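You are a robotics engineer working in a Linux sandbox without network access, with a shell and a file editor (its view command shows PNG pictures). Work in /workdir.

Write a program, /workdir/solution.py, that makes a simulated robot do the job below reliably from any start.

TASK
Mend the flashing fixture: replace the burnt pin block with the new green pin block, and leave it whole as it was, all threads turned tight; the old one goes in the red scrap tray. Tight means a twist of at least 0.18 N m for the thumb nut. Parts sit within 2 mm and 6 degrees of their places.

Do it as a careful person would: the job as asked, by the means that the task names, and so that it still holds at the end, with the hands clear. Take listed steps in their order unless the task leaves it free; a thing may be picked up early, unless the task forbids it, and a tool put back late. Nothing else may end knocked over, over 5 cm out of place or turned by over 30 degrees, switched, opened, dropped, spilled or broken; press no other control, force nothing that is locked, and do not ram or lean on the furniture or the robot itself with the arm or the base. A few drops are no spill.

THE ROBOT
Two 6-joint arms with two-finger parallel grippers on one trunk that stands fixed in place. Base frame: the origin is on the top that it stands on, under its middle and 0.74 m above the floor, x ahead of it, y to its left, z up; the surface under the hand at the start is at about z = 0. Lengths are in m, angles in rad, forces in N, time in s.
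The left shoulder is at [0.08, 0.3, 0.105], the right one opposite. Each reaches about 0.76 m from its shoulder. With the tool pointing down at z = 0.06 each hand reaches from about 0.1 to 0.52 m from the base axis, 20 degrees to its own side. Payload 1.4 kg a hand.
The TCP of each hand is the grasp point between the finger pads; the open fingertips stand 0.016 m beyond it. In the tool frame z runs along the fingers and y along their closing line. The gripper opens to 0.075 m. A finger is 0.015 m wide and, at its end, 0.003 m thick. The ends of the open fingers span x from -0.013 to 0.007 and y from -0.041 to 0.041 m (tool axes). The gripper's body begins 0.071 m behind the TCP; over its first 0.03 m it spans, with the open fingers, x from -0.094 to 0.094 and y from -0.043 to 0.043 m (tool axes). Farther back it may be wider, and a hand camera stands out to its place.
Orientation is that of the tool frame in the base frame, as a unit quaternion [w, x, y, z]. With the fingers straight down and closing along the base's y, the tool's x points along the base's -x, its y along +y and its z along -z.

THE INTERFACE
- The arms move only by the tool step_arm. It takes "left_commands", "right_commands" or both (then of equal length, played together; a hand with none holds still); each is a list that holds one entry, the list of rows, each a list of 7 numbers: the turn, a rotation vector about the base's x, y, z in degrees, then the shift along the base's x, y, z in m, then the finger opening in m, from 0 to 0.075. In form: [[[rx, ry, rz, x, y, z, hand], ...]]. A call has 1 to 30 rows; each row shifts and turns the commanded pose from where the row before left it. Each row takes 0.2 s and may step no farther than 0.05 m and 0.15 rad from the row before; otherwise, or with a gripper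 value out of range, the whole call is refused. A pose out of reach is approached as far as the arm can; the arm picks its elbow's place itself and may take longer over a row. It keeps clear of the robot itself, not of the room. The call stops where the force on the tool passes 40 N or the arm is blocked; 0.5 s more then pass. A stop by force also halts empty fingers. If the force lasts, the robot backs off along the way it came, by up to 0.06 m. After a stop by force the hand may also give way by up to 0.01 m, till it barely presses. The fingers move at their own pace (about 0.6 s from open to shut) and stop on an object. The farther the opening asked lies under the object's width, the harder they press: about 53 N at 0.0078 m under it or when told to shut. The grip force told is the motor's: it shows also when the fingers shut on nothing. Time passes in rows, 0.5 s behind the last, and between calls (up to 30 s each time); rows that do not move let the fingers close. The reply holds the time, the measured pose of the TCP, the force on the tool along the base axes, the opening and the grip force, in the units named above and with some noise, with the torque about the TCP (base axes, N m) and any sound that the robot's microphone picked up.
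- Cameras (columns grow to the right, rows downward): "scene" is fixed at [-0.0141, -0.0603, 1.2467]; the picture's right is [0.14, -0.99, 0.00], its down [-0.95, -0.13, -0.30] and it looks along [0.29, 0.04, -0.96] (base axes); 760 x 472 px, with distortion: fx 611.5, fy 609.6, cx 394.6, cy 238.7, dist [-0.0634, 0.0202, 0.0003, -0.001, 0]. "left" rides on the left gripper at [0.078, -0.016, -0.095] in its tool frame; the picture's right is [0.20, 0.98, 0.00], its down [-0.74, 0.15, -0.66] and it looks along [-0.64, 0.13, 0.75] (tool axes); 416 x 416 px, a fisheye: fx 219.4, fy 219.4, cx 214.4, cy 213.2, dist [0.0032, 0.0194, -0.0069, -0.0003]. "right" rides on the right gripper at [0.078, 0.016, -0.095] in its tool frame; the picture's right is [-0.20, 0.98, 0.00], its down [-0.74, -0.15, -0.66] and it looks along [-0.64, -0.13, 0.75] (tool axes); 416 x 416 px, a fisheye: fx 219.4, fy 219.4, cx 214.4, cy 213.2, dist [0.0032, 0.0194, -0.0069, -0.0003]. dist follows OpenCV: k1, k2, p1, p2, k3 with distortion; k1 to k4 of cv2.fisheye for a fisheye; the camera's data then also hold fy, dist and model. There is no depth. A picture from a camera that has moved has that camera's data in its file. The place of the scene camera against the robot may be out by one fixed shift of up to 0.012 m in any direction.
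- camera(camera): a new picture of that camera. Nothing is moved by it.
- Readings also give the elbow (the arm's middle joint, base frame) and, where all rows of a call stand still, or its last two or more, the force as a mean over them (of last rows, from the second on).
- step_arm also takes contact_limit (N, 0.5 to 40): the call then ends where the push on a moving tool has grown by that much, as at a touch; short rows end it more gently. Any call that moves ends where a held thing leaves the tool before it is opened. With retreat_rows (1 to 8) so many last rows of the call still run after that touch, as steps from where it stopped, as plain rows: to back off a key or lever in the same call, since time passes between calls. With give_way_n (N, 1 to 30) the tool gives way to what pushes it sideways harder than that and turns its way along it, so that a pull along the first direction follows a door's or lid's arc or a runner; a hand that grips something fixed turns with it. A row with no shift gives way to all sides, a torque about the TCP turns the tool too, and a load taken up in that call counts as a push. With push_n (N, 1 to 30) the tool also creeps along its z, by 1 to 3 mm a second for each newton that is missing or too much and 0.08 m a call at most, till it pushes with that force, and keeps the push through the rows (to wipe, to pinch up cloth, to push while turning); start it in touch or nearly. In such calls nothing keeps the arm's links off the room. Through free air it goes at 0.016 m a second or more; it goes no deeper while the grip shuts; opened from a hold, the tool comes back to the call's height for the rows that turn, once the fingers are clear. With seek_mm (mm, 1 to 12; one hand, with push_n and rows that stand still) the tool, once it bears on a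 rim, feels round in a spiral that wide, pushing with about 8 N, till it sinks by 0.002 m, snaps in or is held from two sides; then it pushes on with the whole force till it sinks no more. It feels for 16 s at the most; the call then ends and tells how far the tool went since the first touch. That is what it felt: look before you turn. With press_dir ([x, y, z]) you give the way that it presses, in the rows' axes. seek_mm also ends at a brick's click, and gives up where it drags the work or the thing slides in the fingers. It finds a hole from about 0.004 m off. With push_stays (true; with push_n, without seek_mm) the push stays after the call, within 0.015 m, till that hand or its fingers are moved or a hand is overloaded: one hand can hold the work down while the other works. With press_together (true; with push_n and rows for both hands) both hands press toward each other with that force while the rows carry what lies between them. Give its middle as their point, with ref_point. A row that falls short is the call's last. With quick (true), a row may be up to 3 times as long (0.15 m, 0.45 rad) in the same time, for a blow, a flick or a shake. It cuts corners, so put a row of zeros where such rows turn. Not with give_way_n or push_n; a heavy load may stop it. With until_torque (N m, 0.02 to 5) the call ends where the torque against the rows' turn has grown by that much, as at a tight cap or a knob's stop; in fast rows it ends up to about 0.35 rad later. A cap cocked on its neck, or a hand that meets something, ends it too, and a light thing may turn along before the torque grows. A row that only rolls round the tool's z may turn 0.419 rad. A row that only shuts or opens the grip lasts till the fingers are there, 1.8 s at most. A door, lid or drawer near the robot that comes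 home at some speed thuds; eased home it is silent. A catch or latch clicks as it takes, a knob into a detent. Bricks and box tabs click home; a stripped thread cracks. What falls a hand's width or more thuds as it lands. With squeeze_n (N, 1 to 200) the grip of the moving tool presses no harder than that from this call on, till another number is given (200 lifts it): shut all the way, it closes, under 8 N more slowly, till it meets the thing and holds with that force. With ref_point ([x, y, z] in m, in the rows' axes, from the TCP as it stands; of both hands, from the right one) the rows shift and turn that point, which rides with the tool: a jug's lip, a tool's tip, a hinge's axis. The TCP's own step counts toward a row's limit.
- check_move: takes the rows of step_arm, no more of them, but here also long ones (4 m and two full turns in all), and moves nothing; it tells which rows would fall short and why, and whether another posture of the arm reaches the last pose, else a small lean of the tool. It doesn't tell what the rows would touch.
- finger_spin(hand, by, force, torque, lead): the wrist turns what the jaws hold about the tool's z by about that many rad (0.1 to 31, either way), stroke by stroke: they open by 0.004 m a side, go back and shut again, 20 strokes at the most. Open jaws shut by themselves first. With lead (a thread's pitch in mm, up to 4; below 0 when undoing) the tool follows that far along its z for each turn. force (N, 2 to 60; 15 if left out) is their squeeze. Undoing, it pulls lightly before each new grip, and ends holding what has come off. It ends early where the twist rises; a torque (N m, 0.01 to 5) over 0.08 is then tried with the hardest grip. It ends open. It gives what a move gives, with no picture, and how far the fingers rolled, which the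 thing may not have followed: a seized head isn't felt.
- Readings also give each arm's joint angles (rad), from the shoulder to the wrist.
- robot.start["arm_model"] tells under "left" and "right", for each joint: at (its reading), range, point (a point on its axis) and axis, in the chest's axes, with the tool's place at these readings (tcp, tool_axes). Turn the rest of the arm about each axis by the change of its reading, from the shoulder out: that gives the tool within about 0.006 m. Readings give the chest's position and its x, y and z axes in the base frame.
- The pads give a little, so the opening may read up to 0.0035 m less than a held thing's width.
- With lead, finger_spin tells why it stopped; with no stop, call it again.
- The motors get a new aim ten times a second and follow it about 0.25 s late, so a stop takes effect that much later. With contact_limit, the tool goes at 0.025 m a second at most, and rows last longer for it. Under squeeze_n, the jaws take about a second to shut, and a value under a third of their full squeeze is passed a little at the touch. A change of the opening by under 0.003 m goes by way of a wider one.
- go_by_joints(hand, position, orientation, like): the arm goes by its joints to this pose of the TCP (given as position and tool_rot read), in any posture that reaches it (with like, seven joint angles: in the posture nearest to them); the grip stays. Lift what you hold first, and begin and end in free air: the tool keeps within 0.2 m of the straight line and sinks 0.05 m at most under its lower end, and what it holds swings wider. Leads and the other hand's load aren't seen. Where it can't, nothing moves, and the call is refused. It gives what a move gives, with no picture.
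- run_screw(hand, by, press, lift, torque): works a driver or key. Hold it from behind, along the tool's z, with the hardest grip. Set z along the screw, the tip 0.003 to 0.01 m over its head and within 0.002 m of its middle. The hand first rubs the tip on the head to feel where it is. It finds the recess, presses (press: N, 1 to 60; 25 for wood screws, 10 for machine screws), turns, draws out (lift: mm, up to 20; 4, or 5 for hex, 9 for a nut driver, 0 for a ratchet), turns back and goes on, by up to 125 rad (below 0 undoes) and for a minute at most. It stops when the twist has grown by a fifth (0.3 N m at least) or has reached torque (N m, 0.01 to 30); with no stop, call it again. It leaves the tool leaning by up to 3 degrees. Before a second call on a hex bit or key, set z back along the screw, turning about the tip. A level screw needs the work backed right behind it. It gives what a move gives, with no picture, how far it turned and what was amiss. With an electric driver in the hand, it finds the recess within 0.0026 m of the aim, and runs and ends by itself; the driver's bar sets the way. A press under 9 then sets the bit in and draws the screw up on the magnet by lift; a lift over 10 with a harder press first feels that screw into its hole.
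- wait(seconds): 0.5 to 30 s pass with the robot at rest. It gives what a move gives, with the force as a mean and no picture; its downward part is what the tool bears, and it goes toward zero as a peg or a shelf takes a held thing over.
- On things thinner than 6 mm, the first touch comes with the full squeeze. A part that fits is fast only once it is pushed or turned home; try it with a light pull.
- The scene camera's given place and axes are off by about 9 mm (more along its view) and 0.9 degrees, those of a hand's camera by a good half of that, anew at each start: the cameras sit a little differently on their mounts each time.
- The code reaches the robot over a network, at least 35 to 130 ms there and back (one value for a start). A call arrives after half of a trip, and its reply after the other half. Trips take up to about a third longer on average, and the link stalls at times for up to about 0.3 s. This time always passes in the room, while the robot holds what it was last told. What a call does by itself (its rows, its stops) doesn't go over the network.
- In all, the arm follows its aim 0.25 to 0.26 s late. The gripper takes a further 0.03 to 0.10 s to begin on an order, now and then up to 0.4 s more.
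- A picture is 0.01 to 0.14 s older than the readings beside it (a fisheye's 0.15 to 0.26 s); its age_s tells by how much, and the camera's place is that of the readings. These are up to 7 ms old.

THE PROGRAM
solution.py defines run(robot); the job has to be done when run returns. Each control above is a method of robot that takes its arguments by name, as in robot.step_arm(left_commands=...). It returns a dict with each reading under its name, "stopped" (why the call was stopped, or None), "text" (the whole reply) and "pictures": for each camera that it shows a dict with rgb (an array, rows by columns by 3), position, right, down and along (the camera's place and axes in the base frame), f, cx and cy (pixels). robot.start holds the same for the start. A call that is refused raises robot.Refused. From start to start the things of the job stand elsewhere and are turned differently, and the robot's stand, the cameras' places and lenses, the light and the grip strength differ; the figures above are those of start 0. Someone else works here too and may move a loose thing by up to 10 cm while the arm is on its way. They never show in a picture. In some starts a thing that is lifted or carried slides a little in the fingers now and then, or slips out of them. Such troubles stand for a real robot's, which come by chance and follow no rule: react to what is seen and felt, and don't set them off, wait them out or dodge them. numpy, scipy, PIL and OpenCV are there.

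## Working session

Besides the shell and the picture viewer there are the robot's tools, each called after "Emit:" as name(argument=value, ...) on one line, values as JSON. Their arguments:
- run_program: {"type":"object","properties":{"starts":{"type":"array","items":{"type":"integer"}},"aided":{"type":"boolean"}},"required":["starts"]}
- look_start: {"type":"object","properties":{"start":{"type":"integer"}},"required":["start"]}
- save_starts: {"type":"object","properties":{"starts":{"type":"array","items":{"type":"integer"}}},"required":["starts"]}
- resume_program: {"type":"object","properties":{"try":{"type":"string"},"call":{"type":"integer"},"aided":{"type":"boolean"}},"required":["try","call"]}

Start 0 reads:
time_s: 0.0
left_position: [0.3995, 0.296, 0.1267]
left_tool_rot: [0.003, -0.004, 1.0, -0.005]
left_wrist_force: [-1.0, 0.7, -0.2]
left_ft_torque: [-0.02, 0.02, -0.02]
left_opening: 0.0749
left_gripper_force: 0.1
left_joint angles: [0.005, 0.433, 0.0, 1.29, 1.414, 1.56, 0.012]
left_elbow: [0.1911, 0.299, 0.3451]
right_position: [0.4001, -0.2967, 0.1306]
right_tool_rot: [0.003, 0.005, 1.0, 0.004]
right_wrist_force: [0.3, 0.1, 0.8]
right_ft_torque: [0.05, 0.0, 0.01]
right_opening: 0.0749
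right_gripper_force: 0.0
right_joint angles: [0.005, 0.435, 0.0, 1.271, 1.429, 1.564, 0.012]
right_elbow: [0.1912, -0.299, 0.3439]
chest position: [-0.0001, 0.0001, 0.105]
chest axes: [[1.0, 0.0, 0.0], [0.0, 1.0, 0.0], [0.0, 0.0, 1.0]]
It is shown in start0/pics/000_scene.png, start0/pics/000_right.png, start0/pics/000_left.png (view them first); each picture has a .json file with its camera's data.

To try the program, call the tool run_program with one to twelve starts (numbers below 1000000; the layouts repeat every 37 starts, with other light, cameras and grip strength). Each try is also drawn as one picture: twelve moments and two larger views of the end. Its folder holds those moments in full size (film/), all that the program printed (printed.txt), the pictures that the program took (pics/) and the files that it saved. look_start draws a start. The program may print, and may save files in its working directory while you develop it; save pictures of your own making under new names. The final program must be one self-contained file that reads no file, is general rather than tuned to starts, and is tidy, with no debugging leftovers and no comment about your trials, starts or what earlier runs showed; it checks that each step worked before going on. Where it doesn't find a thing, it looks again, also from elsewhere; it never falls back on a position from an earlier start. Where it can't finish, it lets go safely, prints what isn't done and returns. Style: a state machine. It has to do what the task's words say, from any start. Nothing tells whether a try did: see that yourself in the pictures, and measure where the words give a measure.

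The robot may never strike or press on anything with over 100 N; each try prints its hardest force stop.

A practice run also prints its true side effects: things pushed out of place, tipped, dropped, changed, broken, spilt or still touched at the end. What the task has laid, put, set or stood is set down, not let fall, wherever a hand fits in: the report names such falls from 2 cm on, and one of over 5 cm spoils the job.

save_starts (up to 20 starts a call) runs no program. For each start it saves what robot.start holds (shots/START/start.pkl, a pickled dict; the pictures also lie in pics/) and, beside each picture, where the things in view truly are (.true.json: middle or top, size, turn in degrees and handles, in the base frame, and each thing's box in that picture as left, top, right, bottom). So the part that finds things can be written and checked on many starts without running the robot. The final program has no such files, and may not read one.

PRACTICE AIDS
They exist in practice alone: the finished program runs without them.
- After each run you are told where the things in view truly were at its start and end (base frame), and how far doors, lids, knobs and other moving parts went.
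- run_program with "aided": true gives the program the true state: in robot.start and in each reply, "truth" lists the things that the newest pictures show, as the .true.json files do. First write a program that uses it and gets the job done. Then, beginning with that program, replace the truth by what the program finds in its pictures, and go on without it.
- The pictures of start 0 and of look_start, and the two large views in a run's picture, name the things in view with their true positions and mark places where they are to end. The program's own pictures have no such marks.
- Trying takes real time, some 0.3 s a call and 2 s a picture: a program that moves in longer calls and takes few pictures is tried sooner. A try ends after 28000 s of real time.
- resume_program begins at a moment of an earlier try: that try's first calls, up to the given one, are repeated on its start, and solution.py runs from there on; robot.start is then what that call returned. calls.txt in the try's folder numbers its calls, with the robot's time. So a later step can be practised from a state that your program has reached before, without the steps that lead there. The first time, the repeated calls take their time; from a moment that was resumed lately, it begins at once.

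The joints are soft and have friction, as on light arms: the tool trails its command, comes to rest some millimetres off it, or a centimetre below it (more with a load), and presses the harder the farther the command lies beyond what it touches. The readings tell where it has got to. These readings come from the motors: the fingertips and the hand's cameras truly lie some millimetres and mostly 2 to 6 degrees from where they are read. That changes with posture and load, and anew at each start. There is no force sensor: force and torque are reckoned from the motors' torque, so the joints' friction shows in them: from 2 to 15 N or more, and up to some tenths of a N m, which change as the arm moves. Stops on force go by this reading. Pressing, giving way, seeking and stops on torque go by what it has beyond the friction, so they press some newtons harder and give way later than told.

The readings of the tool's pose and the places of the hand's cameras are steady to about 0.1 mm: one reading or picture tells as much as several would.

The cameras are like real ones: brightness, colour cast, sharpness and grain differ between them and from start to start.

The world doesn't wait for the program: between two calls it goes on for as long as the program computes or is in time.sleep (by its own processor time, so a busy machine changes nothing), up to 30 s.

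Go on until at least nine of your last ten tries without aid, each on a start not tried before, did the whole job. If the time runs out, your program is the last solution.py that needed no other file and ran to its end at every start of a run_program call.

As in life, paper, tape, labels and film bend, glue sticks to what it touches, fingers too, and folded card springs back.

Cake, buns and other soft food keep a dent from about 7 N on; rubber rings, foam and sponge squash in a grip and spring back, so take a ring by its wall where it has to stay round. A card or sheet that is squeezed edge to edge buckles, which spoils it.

```bash
cd /workdir; ls -laR . | head -50; cat start0/pics/*.json; nproc; free -g; python3 --version
```

```text
.:
total 16
drwxr-xr-x  4 agent agent 4096 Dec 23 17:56 .
drwxr-xr-x 22 root  root  4096 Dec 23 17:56 ..
drwxr-xr-x  2 agent agent 4096 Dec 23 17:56 pics
drwxr-xr-x  3 agent agent 4096 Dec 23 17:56 start0

./pics:
total 8
drwxr-xr-x 2 agent agent 4096 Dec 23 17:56 .
drwxr-xr-x 4 agent agent 4096 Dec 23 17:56 ..

./start0:
total 12
drwxr-xr-x 3 agent agent 4096 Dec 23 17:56 .
drwxr-xr-x 4 agent agent 4096 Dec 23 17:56 ..
drwxr-xr-x 2 agent agent 4096 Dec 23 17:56 pics

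./start0/pics:
total 1032
drwxr-xr-x 2 agent agent   4096 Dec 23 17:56 .
drwxr-xr-x 3 agent agent   4096 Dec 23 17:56 ..
-rw-r--r-- 1 agent agent    272 Jan  1  1970 000_left.json
-rw-r--r-- 1 agent agent 241815 Jan  1  1970 000_left.png
-rw-r--r-- 1 agent agent    277 Jan  1  1970 000_right.json
-rw-r--r-- 1 agent agent 210328 Jan  1  1970 000_right.png
-rw-r--r-- 1 agent agent    278 Jan  1  1970 000_scene.json
-rw-r--r-- 1 agent agent 577084 Jan  1  1970 000_scene.png
{"position": [0.3208, 0.2801, 0.2222], "right": [-0.211, 0.9774, -0.01], "down": [0.7332, 0.165, 0.6597], "along": [0.6465, 0.1318, -0.7514], "f": 219.4, "cx": 214.4, "cy": 213.2, "fy": 219.4, "dist": [0.0032, 0.0194, -0.0069, -0.0003], "model": "fisheye", "age_s": 0.215}{"position": [0.3217, -0.2801, 0.2243], "right": [0.2106, 0.9775, 0.0099], "down": [0.7324, -0.1645, 0.6607], "along": [0.6474, -0.1318, -0.7506], "f": 219.4, "cx": 214.4, "cy": 213.2, "fy": 219.4, "dist": [0.0032, 0.0194, -0.0069, -0.0003], "model": "fisheye", "age_s": 0.189}{"position": [-0.0141, -0.0603, 1.2467], "right": [0.1359, -0.9907, 0.0], "down": [-0.9466, -0.1298, -0.2952], "along": [0.2924, 0.0401, -0.9554], "f": 611.5, "cx": 394.6, "cy": 238.7, "fy": 609.6, "dist": [-0.0634, 0.0202, 0.0003, -0.001, 0], "model": "radial", "age_s": 0.085}2
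               total        used        free      shared  buff/cache   available
Mem:               3           0           3           0           0           3
Swap:              0           0           0
Python 3.13.15
```

View /workdir/start0/pics/000_scene.png

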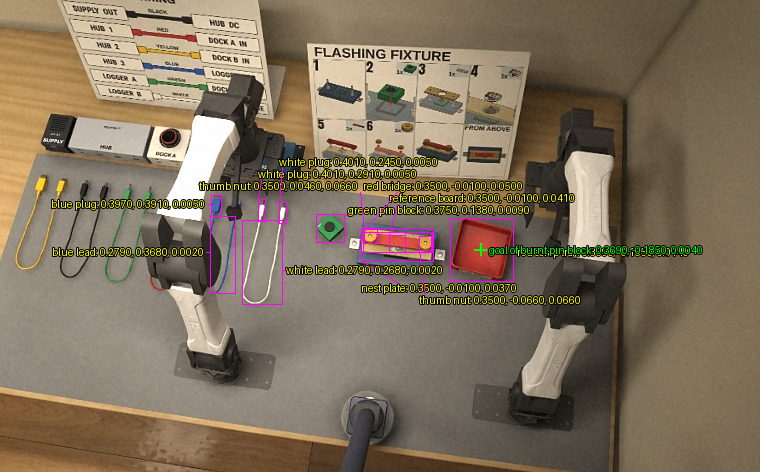

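View /workdir/start0/pics/000_right.png

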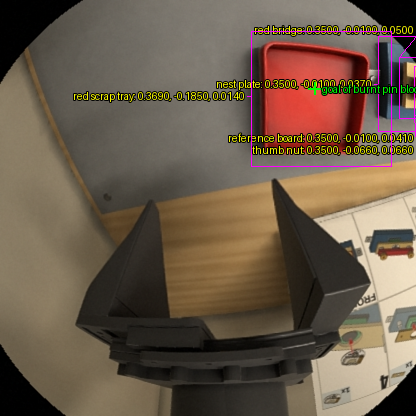

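View /workdir/start0/pics/000_left.png

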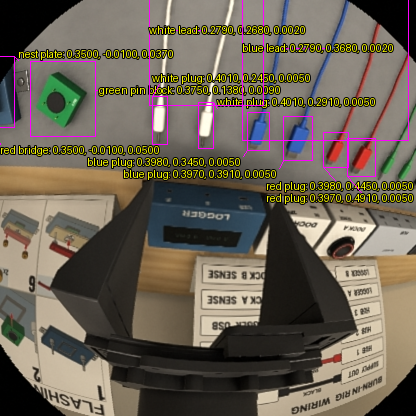

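Emit:
save_starts(starts=[0,1,2,3,4,5,6,7,8,9,10,11,12,13,14,15,16,17,18,19])

```text
shots/0: start.pkl, pics/000_scene.true.json, pics/000_right.true.json, pics/000_left.true.json
shots/1: start.pkl, pics/000_scene.true.json, pics/000_right.true.json, pics/000_left.true.json
shots/2: start.pkl, pics/000_scene.true.json, pics/000_right.true.json, pics/000_left.true.json
shots/3: start.pkl, pics/000_scene.true.json, pics/000_right.true.json, pics/000_left.true.json
shots/4: start.pkl, pics/000_scene.true.json, pics/000_right.true.json, pics/000_left.true.json
shots/5: start.pkl, pics/000_scene.true.json, pics/000_right.true.json, pics/000_left.true.json
shots/6: start.pkl, pics/000_scene.true.json, pics/000_right.true.json, pics/000_left.true.json
shots/7: start.pkl, pics/000_scene.true.json, pics/000_right.true.json, pics/000_left.true.json
shots/8: start.pkl, pics/000_scene.true.json, pics/000_right.true.json, pics/000_left.true.json
shots/9: start.pkl, pics/000_scene.true.json, pics/000_right.true.json, pics/000_left.true.json
shots/10: start.pkl, pics/000_scene.true.json, pics/000_right.true.json, pics/000_left.true.json
shots/11: start.pkl, pics/000_scene.true.json, pics/000_right.true.json, pics/000_left.true.json
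shots/12: start.pkl, pics/000_scene.true.json, pics/000_right.true.json, pics/000_left.true.json
shots/13: start.pkl, pics/000_scene.true.json, pics/000_right.true.json, pics/000_left.true.json
shots/14: start.pkl, pics/000_scene.true.json, pics/000_right.true.json, pics/000_left.true.json
shots/15: start.pkl, pics/000_scene.true.json, pics/000_right.true.json, pics/000_left.true.json
shots/16: start.pkl, pics/000_scene.true.json, pics/000_right.true.json, pics/000_left.true.json
shots/17: start.pkl, pics/000_scene.true.json, pics/000_right.true.json, pics/000_left.true.json
shots/18: start.pkl, pics/000_scene.true.json, pics/000_right.true.json, pics/000_left.true.json
shots/19: start.pkl, pics/000_scene.true.json, pics/000_right.true.json, pics/000_left.true.json
```

```bash
cd /workdir; ls -R shots | head -40; cat shots/0/pics/*scene*.true.json; pip list 2>/dev/null
```

```text
shots:
0
1
10
11
12
13
14
15
16
17
18
19
2
3
4
5
6
7
8
9

shots/0:
pics
start.pkl

shots/0/pics:
000_left.json
000_left.png
000_left.true.json
000_right.json
000_right.png
000_right.true.json
000_scene.json
000_scene.png
000_scene.true.json

shots/1:
pics
start.pkl
{"time_s": 0.0, "things": [{"name": "green pin block", "centre": [0.375, 0.138, 0.009], "size": [0.042, 0.042, 0.019], "yaw": 143.0, "tilt": 0, "foot_top_z": [0.0, 0.019], "box": [316, 214, 344, 242]}, {"name": "nest plate", "centre": [0.35, -0.01, 0.037], "size": [0.144, 0.05, 0.006], "yaw": -90.0, "tilt": 0, "foot_top_z": [0.034, 0.04], "box": [361, 228, 433, 261]}, {"name": "reference board", "centre": [0.35, -0.01, 0.041], "size": [0.035, 0.035, 0.008], "yaw": -90.0, "tilt": 0, "foot_top_z": [0.037, 0.045], "box": [389, 235, 405, 252]}, {"name": "red bridge", "centre": [0.35, -0.01, 0.05], "size": [0.14, 0.022, 0.019], "yaw": -90.0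, "tilt": 0, "foot_top_z": [0.04, 0.059], "box": [363, 232, 432, 252]}, {"name": "thumb nut", "centre": [0.35, 0.046, 0.066], "size": [0.026, 0.026, 0.014], "yaw": -90.0, "tilt": 0, "foot_top_z": [0.059, 0.073], "box": [364, 229, 377, 243]}, {"name": "thumb nut", "centre": [0.35, -0.066, 0.066], "size": [0.026, 0.026, 0.014], "yaw": -90.0, "tilt": 0, "foot_top_z": [0.059, 0.073], "box": [419, 236, 431, 250]}, {"name": "red scrap tray", "top": [0.369, -0.185, 0.004], "size": [0.104, 0.104], "yaw": -98.0}, {"name": "white plug", "centre": [0.401, 0.291, 0.005], "size": [0.011, 0.01, 0.041], "yaw": -90.0, "tilt": 90, "foot_top_z": [0.0, 0.01], "box": [258, 199, 265, 221]}, {"name": "blue plug", "centre": [0.398, 0.345, 0.005], "size": [0.013, 0.009, 0.032], "yaw": -90.0, "tilt": 90, "foot_top_z": [0.0, 0.009]}, {"name": "white plug", "centre": [0.401, 0.245, 0.005], "size": [0.011, 0.01, 0.041], "yaw": -90.0, "tilt": 90, "foot_top_z": [0.0, 0.01], "box": [279, 202, 286, 223]}, {"name": "blue plug", "centre": [0.397, 0.391, 0.005], "size": [0.017, 0.01, 0.039], "yaw": -90.0, "tilt": 90, "foot_top_z": [0.0, 0.01], "box": [211, 195, 221, 216]}, {"name": "red scrap tray", "centre": [0.369, -0.185, 0.014], "size": [0.11, 0.11, 0.028], "yaw": -98.0, "tilt": 0, "foot_top_z": [0.0, 0.028], "box": [450, 218, 513, 281]}, {"name": "white lead", "centre": [0.279, 0.268, 0.002], "corners": [[0.202, 0.288, 0.002], [0.203, 0.248, 0.002], [0.374, 0.245, 0.005], [0.374, 0.291, 0.005]], "top_z": 0.005, "box": [242, 220, 282, 304]}, {"name": "blue lead", "centre": [0.279, 0.368, 0.002], "corners": [[0.205, 0.386, 0.002], [0.205, 0.35, 0.002], [0.375, 0.345, 0.005], [0.371, 0.391, 0.005]], "top_z": 0.005, "box": [210, 216, 235, 293]}, {"name": "red plug", "centre": [0.398, 0.445, 0.005], "size":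 [0.013, 0.009, 0.032], "yaw": -90.0, "tilt": 90, "foot_top_z": [0.0, 0.009]}, {"name": "red plug", "centre": [0.397, 0.491, 0.005], "size": [0.017, 0.01, 0.039], "yaw": -90.0, "tilt": 90, "foot_top_z": [0.0, 0.01]}]}
```

```bash
cd /workdir; mkdir -p v; cat > crop.py <<'E'
import sys
from PIL import Image
p=sys.argv[1]; l,t,r,b=map(int,sys.argv[2:6]); s=float(sys.argv[6]); o=sys.argv[7]
im=Image.open(p).crop((l,t,r,b)); im=im.resize((int(im.width*s),int(im.height*s)),Image.LANCZOS); im.save(o)
E
python3 crop.py shots/0/pics/000_scene.png 295 35 545 300 4.5 v/a.png
python3 - <<'E'
import pickle,json,glob
s=pickle.load(open('/workdir/shots/0/start.pkl','rb'))
for k,v in s.items():
    if k=='pictures':
        for c,p in v.items(): print(c,{a:(b if a!='rgb' else b.shape) for a,b in p.items()})
    else: print(k,v)
for i in range(20):
    t=json.load(open(f'/workdir/shots/{i}/pics/000_scene.true.json'))
    print(i,[(x['name'],x['centre'],x['yaw']) for x in t['things'] if 'centre' in x and 'plug' not in x['name'] and 'lead' not in x['name'] and x['name'] not in('reference board','red bridge')])
E
```

```text
stopped None
text time_s: 0.0
left_position: [0.3995, 0.296, 0.1267]
left_tool_rot: [0.003, -0.004, 1.0, -0.005]
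left_wrist_force: [-1.0, 0.7, -0.2]
left_ft_torque: [-0.02, 0.02, -0.02]
left_opening: 0.0749
left_gripper_force: 0.1
left_joint angles: [0.005, 0.433, 0.0, 1.29, 1.414, 1.56, 0.012]
left_elbow: [0.1911, 0.299, 0.3451]
right_position: [0.4001, -0.2967, 0.1306]
right_tool_rot: [0.003, 0.005, 1.0, 0.004]
right_wrist_force: [0.3, 0.1, 0.8]
right_ft_torque: [0.05, 0.0, 0.01]
right_opening: 0.0749
right_gripper_force: 0.0
right_joint angles: [0.005, 0.435, 0.0, 1.271, 1.429, 1.564, 0.012]
right_elbow: [0.1912, -0.299, 0.3439]
chest position: [-0.0001, 0.0001, 0.105]
chest axes: [[1.0, 0.0, 0.0], [0.0, 1.0, 0.0], [0.0, 0.0, 1.0]]
time_s 0.0
left_position [0.3995, 0.296, 0.1267]
left_tool_rot [0.003, -0.004, 1.0, -0.005]
left_wrist_force [-1.0, 0.7, -0.2]
left_ft_torque [-0.02, 0.02, -0.02]
left_opening 0.0749
left_gripper_force 0.1
left_joint angles [0.005, 0.433, 0.0, 1.29, 1.414, 1.56, 0.012]
left_elbow [0.1911, 0.299, 0.3451]
right_position [0.4001, -0.2967, 0.1306]
right_tool_rot [0.003, 0.005, 1.0, 0.004]
right_wrist_force [0.3, 0.1, 0.8]
right_ft_torque [0.05, 0.0, 0.01]
right_opening 0.0749
right_gripper_force 0.0
right_joint angles [0.005, 0.435, 0.0, 1.271, 1.429, 1.564, 0.012]
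right_elbow [0.1912, -0.299, 0.3439]
chest position [-0.0001, 0.0001, 0.105]
chest axes [[1.0, 0.0, 0.0], [0.0, 1.0, 0.0], [0.0, 0.0, 1.0]]
scene {'position': array([-0.0141, -0.0603,  1.2467]), 'right': array([ 0.1359, -0.9907,  0.    ]), 'down': array([-0.9466, -0.1298, -0.2952]), 'along': array([ 0.2924,  0.0401, -0.9554]), 'f': 611.5, 'cx': 394.6, 'cy': 238.7, 'fy': 609.6, 'dist': array([-0.0634,  0.0202,  0.0003, -0.001 ,  0.    ]), 'model': 'radial', 'age_s': 0.085, 'rgb': (472, 760, 3)}
right {'position': array([ 0.3217, -0.2801,  0.2243]), 'right': array([0.2106, 0.9775, 0.0099]), 'down': array([ 0.7324, -0.1645,  0.6607]), 'along': array([ 0.6474, -0.1318, -0.7506]), 'f': 219.4, 'cx': 214.4, 'cy': 213.2, 'fy': 219.4, 'dist': array([ 0.0032,  0.0194, -0.0069, -0.0003]), 'model': 'fisheye', 'age_s': 0.189, 'rgb': (416, 416, 3)}
left {'position': array([0.3208, 0.2801, 0.2222]), 'right': array([-0.211 ,  0.9774, -0.01  ]), 'down': array([0.7332, 0.165 , 0.6597]), 'along': array([ 0.6465,  0.1318, -0.7514]), 'f': 219.4, 'cx': 214.4, 'cy': 213.2, 'fy': 219.4, 'dist': array([ 0.0032,  0.0194, -0.0069, -0.0003]), 'model': 'fisheye', 'age_s': 0.215, 'rgb': (416, 416, 3)}
arm_model {'left': {'at': [0.00471, 0.43214, 0.0, 1.28945, 1.41337, 1.56085, 0.01309], 'range': [[-2.58309, 3.01942], [-1.53589, 2.05949], [0.0, 0.0], [0.03491, 3.05433], [-1.53589, 1.53589], [0.03491, 3.10669], [-2.05949, 2.05949]], 'point': [[0.06, 0.3, -0.0409], [0.08, 0.2999, 0.0], [0.08, 0.2999, 0.0], [0.1906, 0.2994, 0.2398], [0.4418, 0.2982, 0.2623], [0.4818, 0.298, 0.1886], [0.4425, 0.2978, 0.153]], 'axis': [[0.0, 0.0, -1.0], [0.0048, 1.0, 0.0], [0.0, 0.0, 0.0], [0.0048, 1.0, 0.0], [0.0048, 1.0, 0.0], [1.0, -0.0048, 0.0068], [-0.0067, 0.01, 0.9999]], 'slides': [False, False, False, False, False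, False, False], 'tcp': [0.3994, 0.2961, 0.0217], 'tool_axes': [[-0.9999, -0.0083, -0.0066], [-0.0082, 0.9999, -0.0101], [0.0067, -0.01, -0.9999]]}, 'right': {'at': [0.00454, 0.43494, 0.0, 1.27008, 1.42873, 1.56347, 0.01239], 'range': [[-2.58309, 3.01942], [-1.53589, 2.05949], [0.0, 0.0], [0.03491, 3.05433], [-1.53589, 1.53589], [0.03491, 3.10669], [-2.05949, 2.05949]], 'point': [[0.06, -0.3, -0.0409], [0.08, -0.2999, 0.0], [0.08, -0.2999, 0.0], [0.1912, -0.2994, 0.2395], [0.442, -0.2983, 0.2662], [0.4821, -0.2981, 0.1925], [0.4429, -0.298, 0.1569]], 'axis': [[0.0, 0.0, 1.0], [-0.0045, 1.0, 0.0], [0.0, 0.0, 0.0], [-0.0045, 1.0, 0.0], [-0.0045, 1.0, 0.0], [-1.0, -0.0045, -0.0079], [0.0079, 0.0074, -0.9999]], 'slides': [False, False, False, False, False, False, False], 'tcp': [0.4, -0.2967, 0.0255], 'tool_axes': [[-0.9999, 0.008, -0.0078], [0.0079, 0.9999, 0.0075], [0.0079, 0.0074, -0.9999]]}}
0 [('green pin block', [0.375, 0.138, 0.009], 143.0), ('nest plate', [0.35, -0.01, 0.037], -90.0), ('thumb nut', [0.35, 0.046, 0.066], -90.0), ('thumb nut', [0.35, -0.066, 0.066], -90.0), ('red scrap tray', [0.369, -0.185, 0.014], -98.0)]
1 [('green pin block', [0.343, 0.194, 0.009], -99.0), ('nest plate', [0.3, 0.04, 0.037], -90.0), ('thumb nut', [0.3, 0.096, 0.066], -90.0), ('thumb nut', [0.3, -0.016, 0.066], -90.0), ('red scrap tray', [0.32, -0.156, 0.014], -59.0), ('docked watch head', [0.469, 0.47, 0.051], -20.0)]
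2 [('green pin block', [0.399, 0.057, 0.009], -17.0), ('nest plate', [0.3, -0.01, 0.037], -90.0), ('thumb nut', [0.3, 0.046, 0.066], -90.0), ('thumb nut', [0.3, -0.066, 0.066], -90.0), ('burnt pin block', [0.3, -0.01, 0.027], -90.0), ('docked watch head', [0.469, 0.42, 0.051], -20.0)]
3 [('green pin block', [0.246, 0.205, 0.009], -117.0), ('nest plate', [0.3, 0.04, 0.037], -90.0), ('thumb nut', [0.3, 0.096, 0.066], -90.0), ('thumb nut', [0.3, -0.016, 0.066], -90.0), ('burnt pin block', [0.3, 0.04, 0.027], -90.0), ('red scrap tray', [0.29, -0.193, 0.014], -74.0), ('docked watch head', [0.469, 0.47, 0.051], -20.0)]
4 [('green pin block', [0.38, 0.086, 0.009], 32.0), ('nest plate', [0.35, -0.06, 0.037], -90.0), ('thumb nut', [0.35, -0.004, 0.066], -90.0), ('thumb nut', [0.35, -0.116, 0.066], -90.0), ('burnt pin block', [0.35, -0.06, 0.027], -90.0), ('red scrap tray', [0.372, -0.277, 0.014], -99.0), ('docked watch head', [0.519, 0.37, 0.051], -20.0)]
5 [('green pin block', [0.327, 0.204, 0.009], 120.0), ('nest plate', [0.3, 0.04, 0.037], -90.0), ('thumb nut', [0.3, 0.096, 0.066], -90.0), ('thumb nut', [0.3, -0.016, 0.066], -90.0), ('red scrap tray', [0.39, -0.157, 0.014], -98.0), ('docked watch head', [0.469, 0.47, 0.051], -20.0)]
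6 [('green pin block', [0.185, 0.172, 0.009], 36.0), ('nest plate', [0.35, 0.04, 0.037], -90.0), ('thumb nut', [0.35, 0.096, 0.066], -90.0), ('thumb nut', [0.35, -0.016, 0.066], -90.0), ('docked watch head', [0.519, 0.47, 0.051], -20.0), ('red scrap tray', [0.284, -0.136, 0.014], -117.0)]
7 [('green pin block', [0.215, -0.194, 0.009], -18.0), ('nest plate', [0.3, -0.01, 0.037], -90.0), ('thumb nut', [0.3, 0.046, 0.066], -90.0), ('thumb nut', [0.3, -0.066, 0.066], -90.0), ('burnt pin block', [0.3, -0.01, 0.027], -90.0), ('red scrap tray', [0.398, -0.191, 0.014], -74.0), ('docked watch head', [0.469, 0.42, 0.051], -20.0)]
8 [('green pin block', [0.369, 0.213, 0.009], -72.0), ('nest plate', [0.3, 0.04, 0.037], -90.0), ('thumb nut', [0.3, 0.096, 0.066], -90.0), ('thumb nut', [0.3, -0.016, 0.066], -90.0), ('burnt pin block', [0.3, 0.04, 0.027], -90.0), ('docked watch head', [0.469, 0.47, 0.051], -20.0), ('red scrap tray', [0.245, -0.163, 0.014], -106.0)]
9 [('green pin block', [0.285, 0.195, 0.009], -172.0), ('nest plate', [0.35, 0.04, 0.037], -90.0), ('thumb nut', [0.35, 0.096, 0.066], -90.0), ('thumb nut', [0.35, -0.016, 0.066], -90.0), ('burnt pin block', [0.35, 0.04, 0.027], -90.0), ('red scrap tray', [0.269, -0.155, 0.014], -57.0)]
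10 [('green pin block', [0.4, 0.025, 0.009], 149.0), ('nest plate', [0.3, 0.04, 0.037], -90.0), ('thumb nut', [0.3, 0.096, 0.066], -90.0), ('thumb nut', [0.3, -0.016, 0.066], -90.0), ('docked watch head', [0.469, 0.47, 0.051], -20.0), ('red scrap tray', [0.272, -0.142, 0.014], -122.0)]
11 [('green pin block', [0.451, 0.178, 0.009], -25.0), ('nest plate', [0.35, 0.04, 0.037], -90.0), ('thumb nut', [0.35, 0.096, 0.066], -90.0), ('thumb nut', [0.35, -0.016, 0.066], -90.0), ('red scrap tray', [0.371, -0.193, 0.014], -53.0), ('docked watch head', [0.519, 0.47, 0.051], -20.0)]
12 [('green pin block', [0.448, 0.176, 0.009], -19.0), ('nest plate', [0.35, -0.01, 0.037], -90.0), ('thumb nut', [0.35, 0.046, 0.066], -90.0), ('thumb nut', [0.35, -0.066, 0.066], -90.0), ('red scrap tray', [0.335, -0.196, 0.014], -83.0), ('docked watch head', [0.519, 0.42, 0.051], -20.0)]
13 [('green pin block', [0.249, 0.211, 0.009], -135.0), ('nest plate', [0.35, 0.04, 0.037], -90.0), ('thumb nut', [0.35, 0.096, 0.066], -90.0), ('thumb nut', [0.35, -0.016, 0.066], -90.0), ('red scrap tray', [0.298, -0.176, 0.014], -59.0), ('docked watch head', [0.519, 0.47, 0.051], -20.0)]
14 [('green pin block', [0.367, -0.055, 0.009], 164.0), ('nest plate', [0.3, 0.04, 0.037], -90.0), ('thumb nut', [0.3, 0.096, 0.066], -90.0), ('thumb nut', [0.3, -0.016, 0.066], -90.0), ('docked watch head', [0.469, 0.47, 0.051], -20.0), ('red scrap tray', [0.258, -0.158, 0.014], -100.0)]
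15 [('green pin block', [0.334, 0.152, 0.009], -129.0), ('nest plate', [0.35, -0.01, 0.037], -90.0), ('thumb nut', [0.35, 0.046, 0.066], -90.0), ('thumb nut', [0.35, -0.066, 0.066], -90.0), ('red scrap tray', [0.374, -0.182, 0.014], -89.0), ('docked watch head', [0.519, 0.42, 0.051], -20.0)]
16 [('green pin block', [0.308, 0.113, 0.009], 103.0), ('nest plate', [0.3, -0.06, 0.037], -90.0), ('thumb nut', [0.3, -0.004, 0.066], -90.0), ('thumb nut', [0.3, -0.116, 0.066], -90.0), ('docked watch head', [0.469, 0.37, 0.051], -20.0), ('red scrap tray', [0.29, -0.233, 0.014], -91.0), ('docked watch head', [0.469, 0.462, 0.051], -20.0)]
17 [('green pin block', [0.173, 0.227, 0.009], 19.0), ('nest plate', [0.3, 0.04, 0.037], -90.0), ('thumb nut', [0.3, 0.096, 0.066], -90.0), ('thumb nut', [0.3, -0.016, 0.066], -90.0), ('burnt pin block', [0.3, 0.04, 0.027], -90.0), ('red scrap tray', [0.321, -0.166, 0.014], -120.0), ('docked watch head', [0.469, 0.47, 0.051], -20.0)]
18 [('green pin block', [0.372, 0.149, 0.009], 109.0), ('nest plate', [0.35, -0.01, 0.037], -90.0), ('thumb nut', [0.35, 0.046, 0.066], -90.0), ('thumb nut', [0.35, -0.066, 0.066], -90.0), ('red scrap tray', [0.41, -0.192, 0.014], -74.0)]
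19 [('green pin block', [0.154, 0.09, 0.009], -65.0), ('nest plate', [0.3, 0.04, 0.037], -90.0), ('thumb nut', [0.3, 0.096, 0.066], -90.0), ('thumb nut', [0.3, -0.016, 0.066], -90.0), ('burnt pin block', [0.3, 0.04, 0.027], -90.0), ('red scrap tray', [0.312, -0.167, 0.014], -90.0), ('docked watch head', [0.469, 0.47, 0.051], -20.0)]
```

View /workdir/v/a.png

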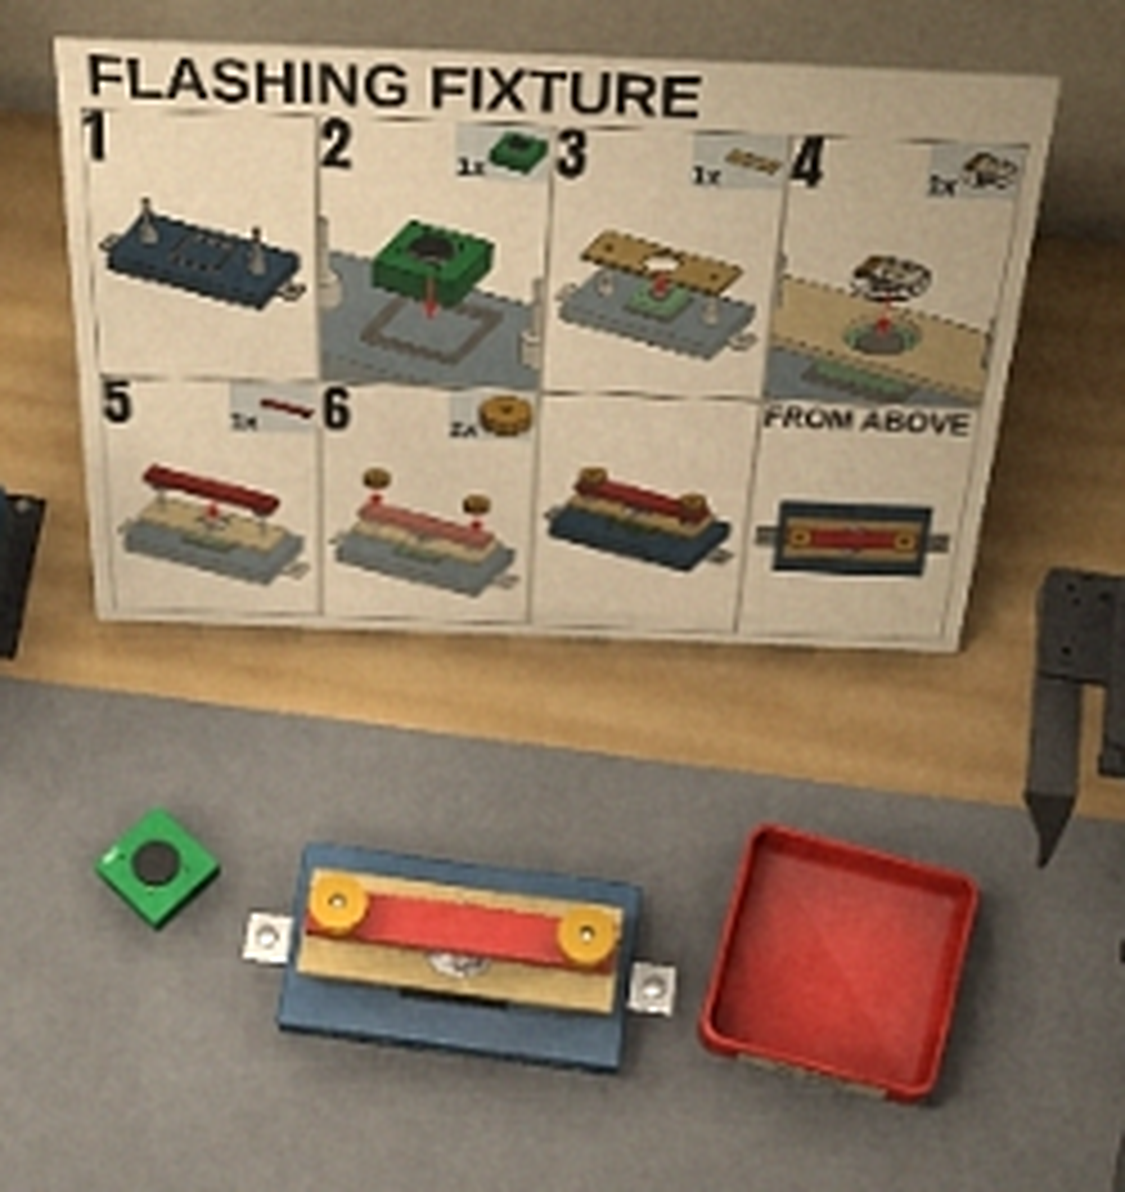

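Emit:
save_starts(starts=[20,21,22,23,24,25,26])

```text
shots/20: start.pkl, pics/000_scene.true.json, pics/000_right.true.json, pics/000_left.true.json
shots/21: start.pkl, pics/000_scene.true.json, pics/000_right.true.json, pics/000_left.true.json
shots/22: start.pkl, pics/000_scene.true.json, pics/000_right.true.json, pics/000_left.true.json
shots/23: start.pkl, pics/000_scene.true.json, pics/000_right.true.json, pics/000_left.true.json
shots/24: start.pkl, pics/000_scene.true.json, pics/000_right.true.json, pics/000_left.true.json
shots/25: start.pkl, pics/000_scene.true.json, pics/000_right.true.json, pics/000_left.true.json
shots/26: start.pkl, pics/000_scene.true.json, pics/000_right.true.json, pics/000_left.true.json
```

```bash
cd /workdir; python3 - <<'E'
from PIL import Image
W=Image.new('RGB',(1520,472*3))
for k,i in enumerate([1,2,4,7,14,19]):
    W.paste(Image.open(f'shots/{i}/pics/000_scene.png'),((k%2)*760,(k//2)*472))
W.save('v/a.png')
E
```

```text
(no output)
```

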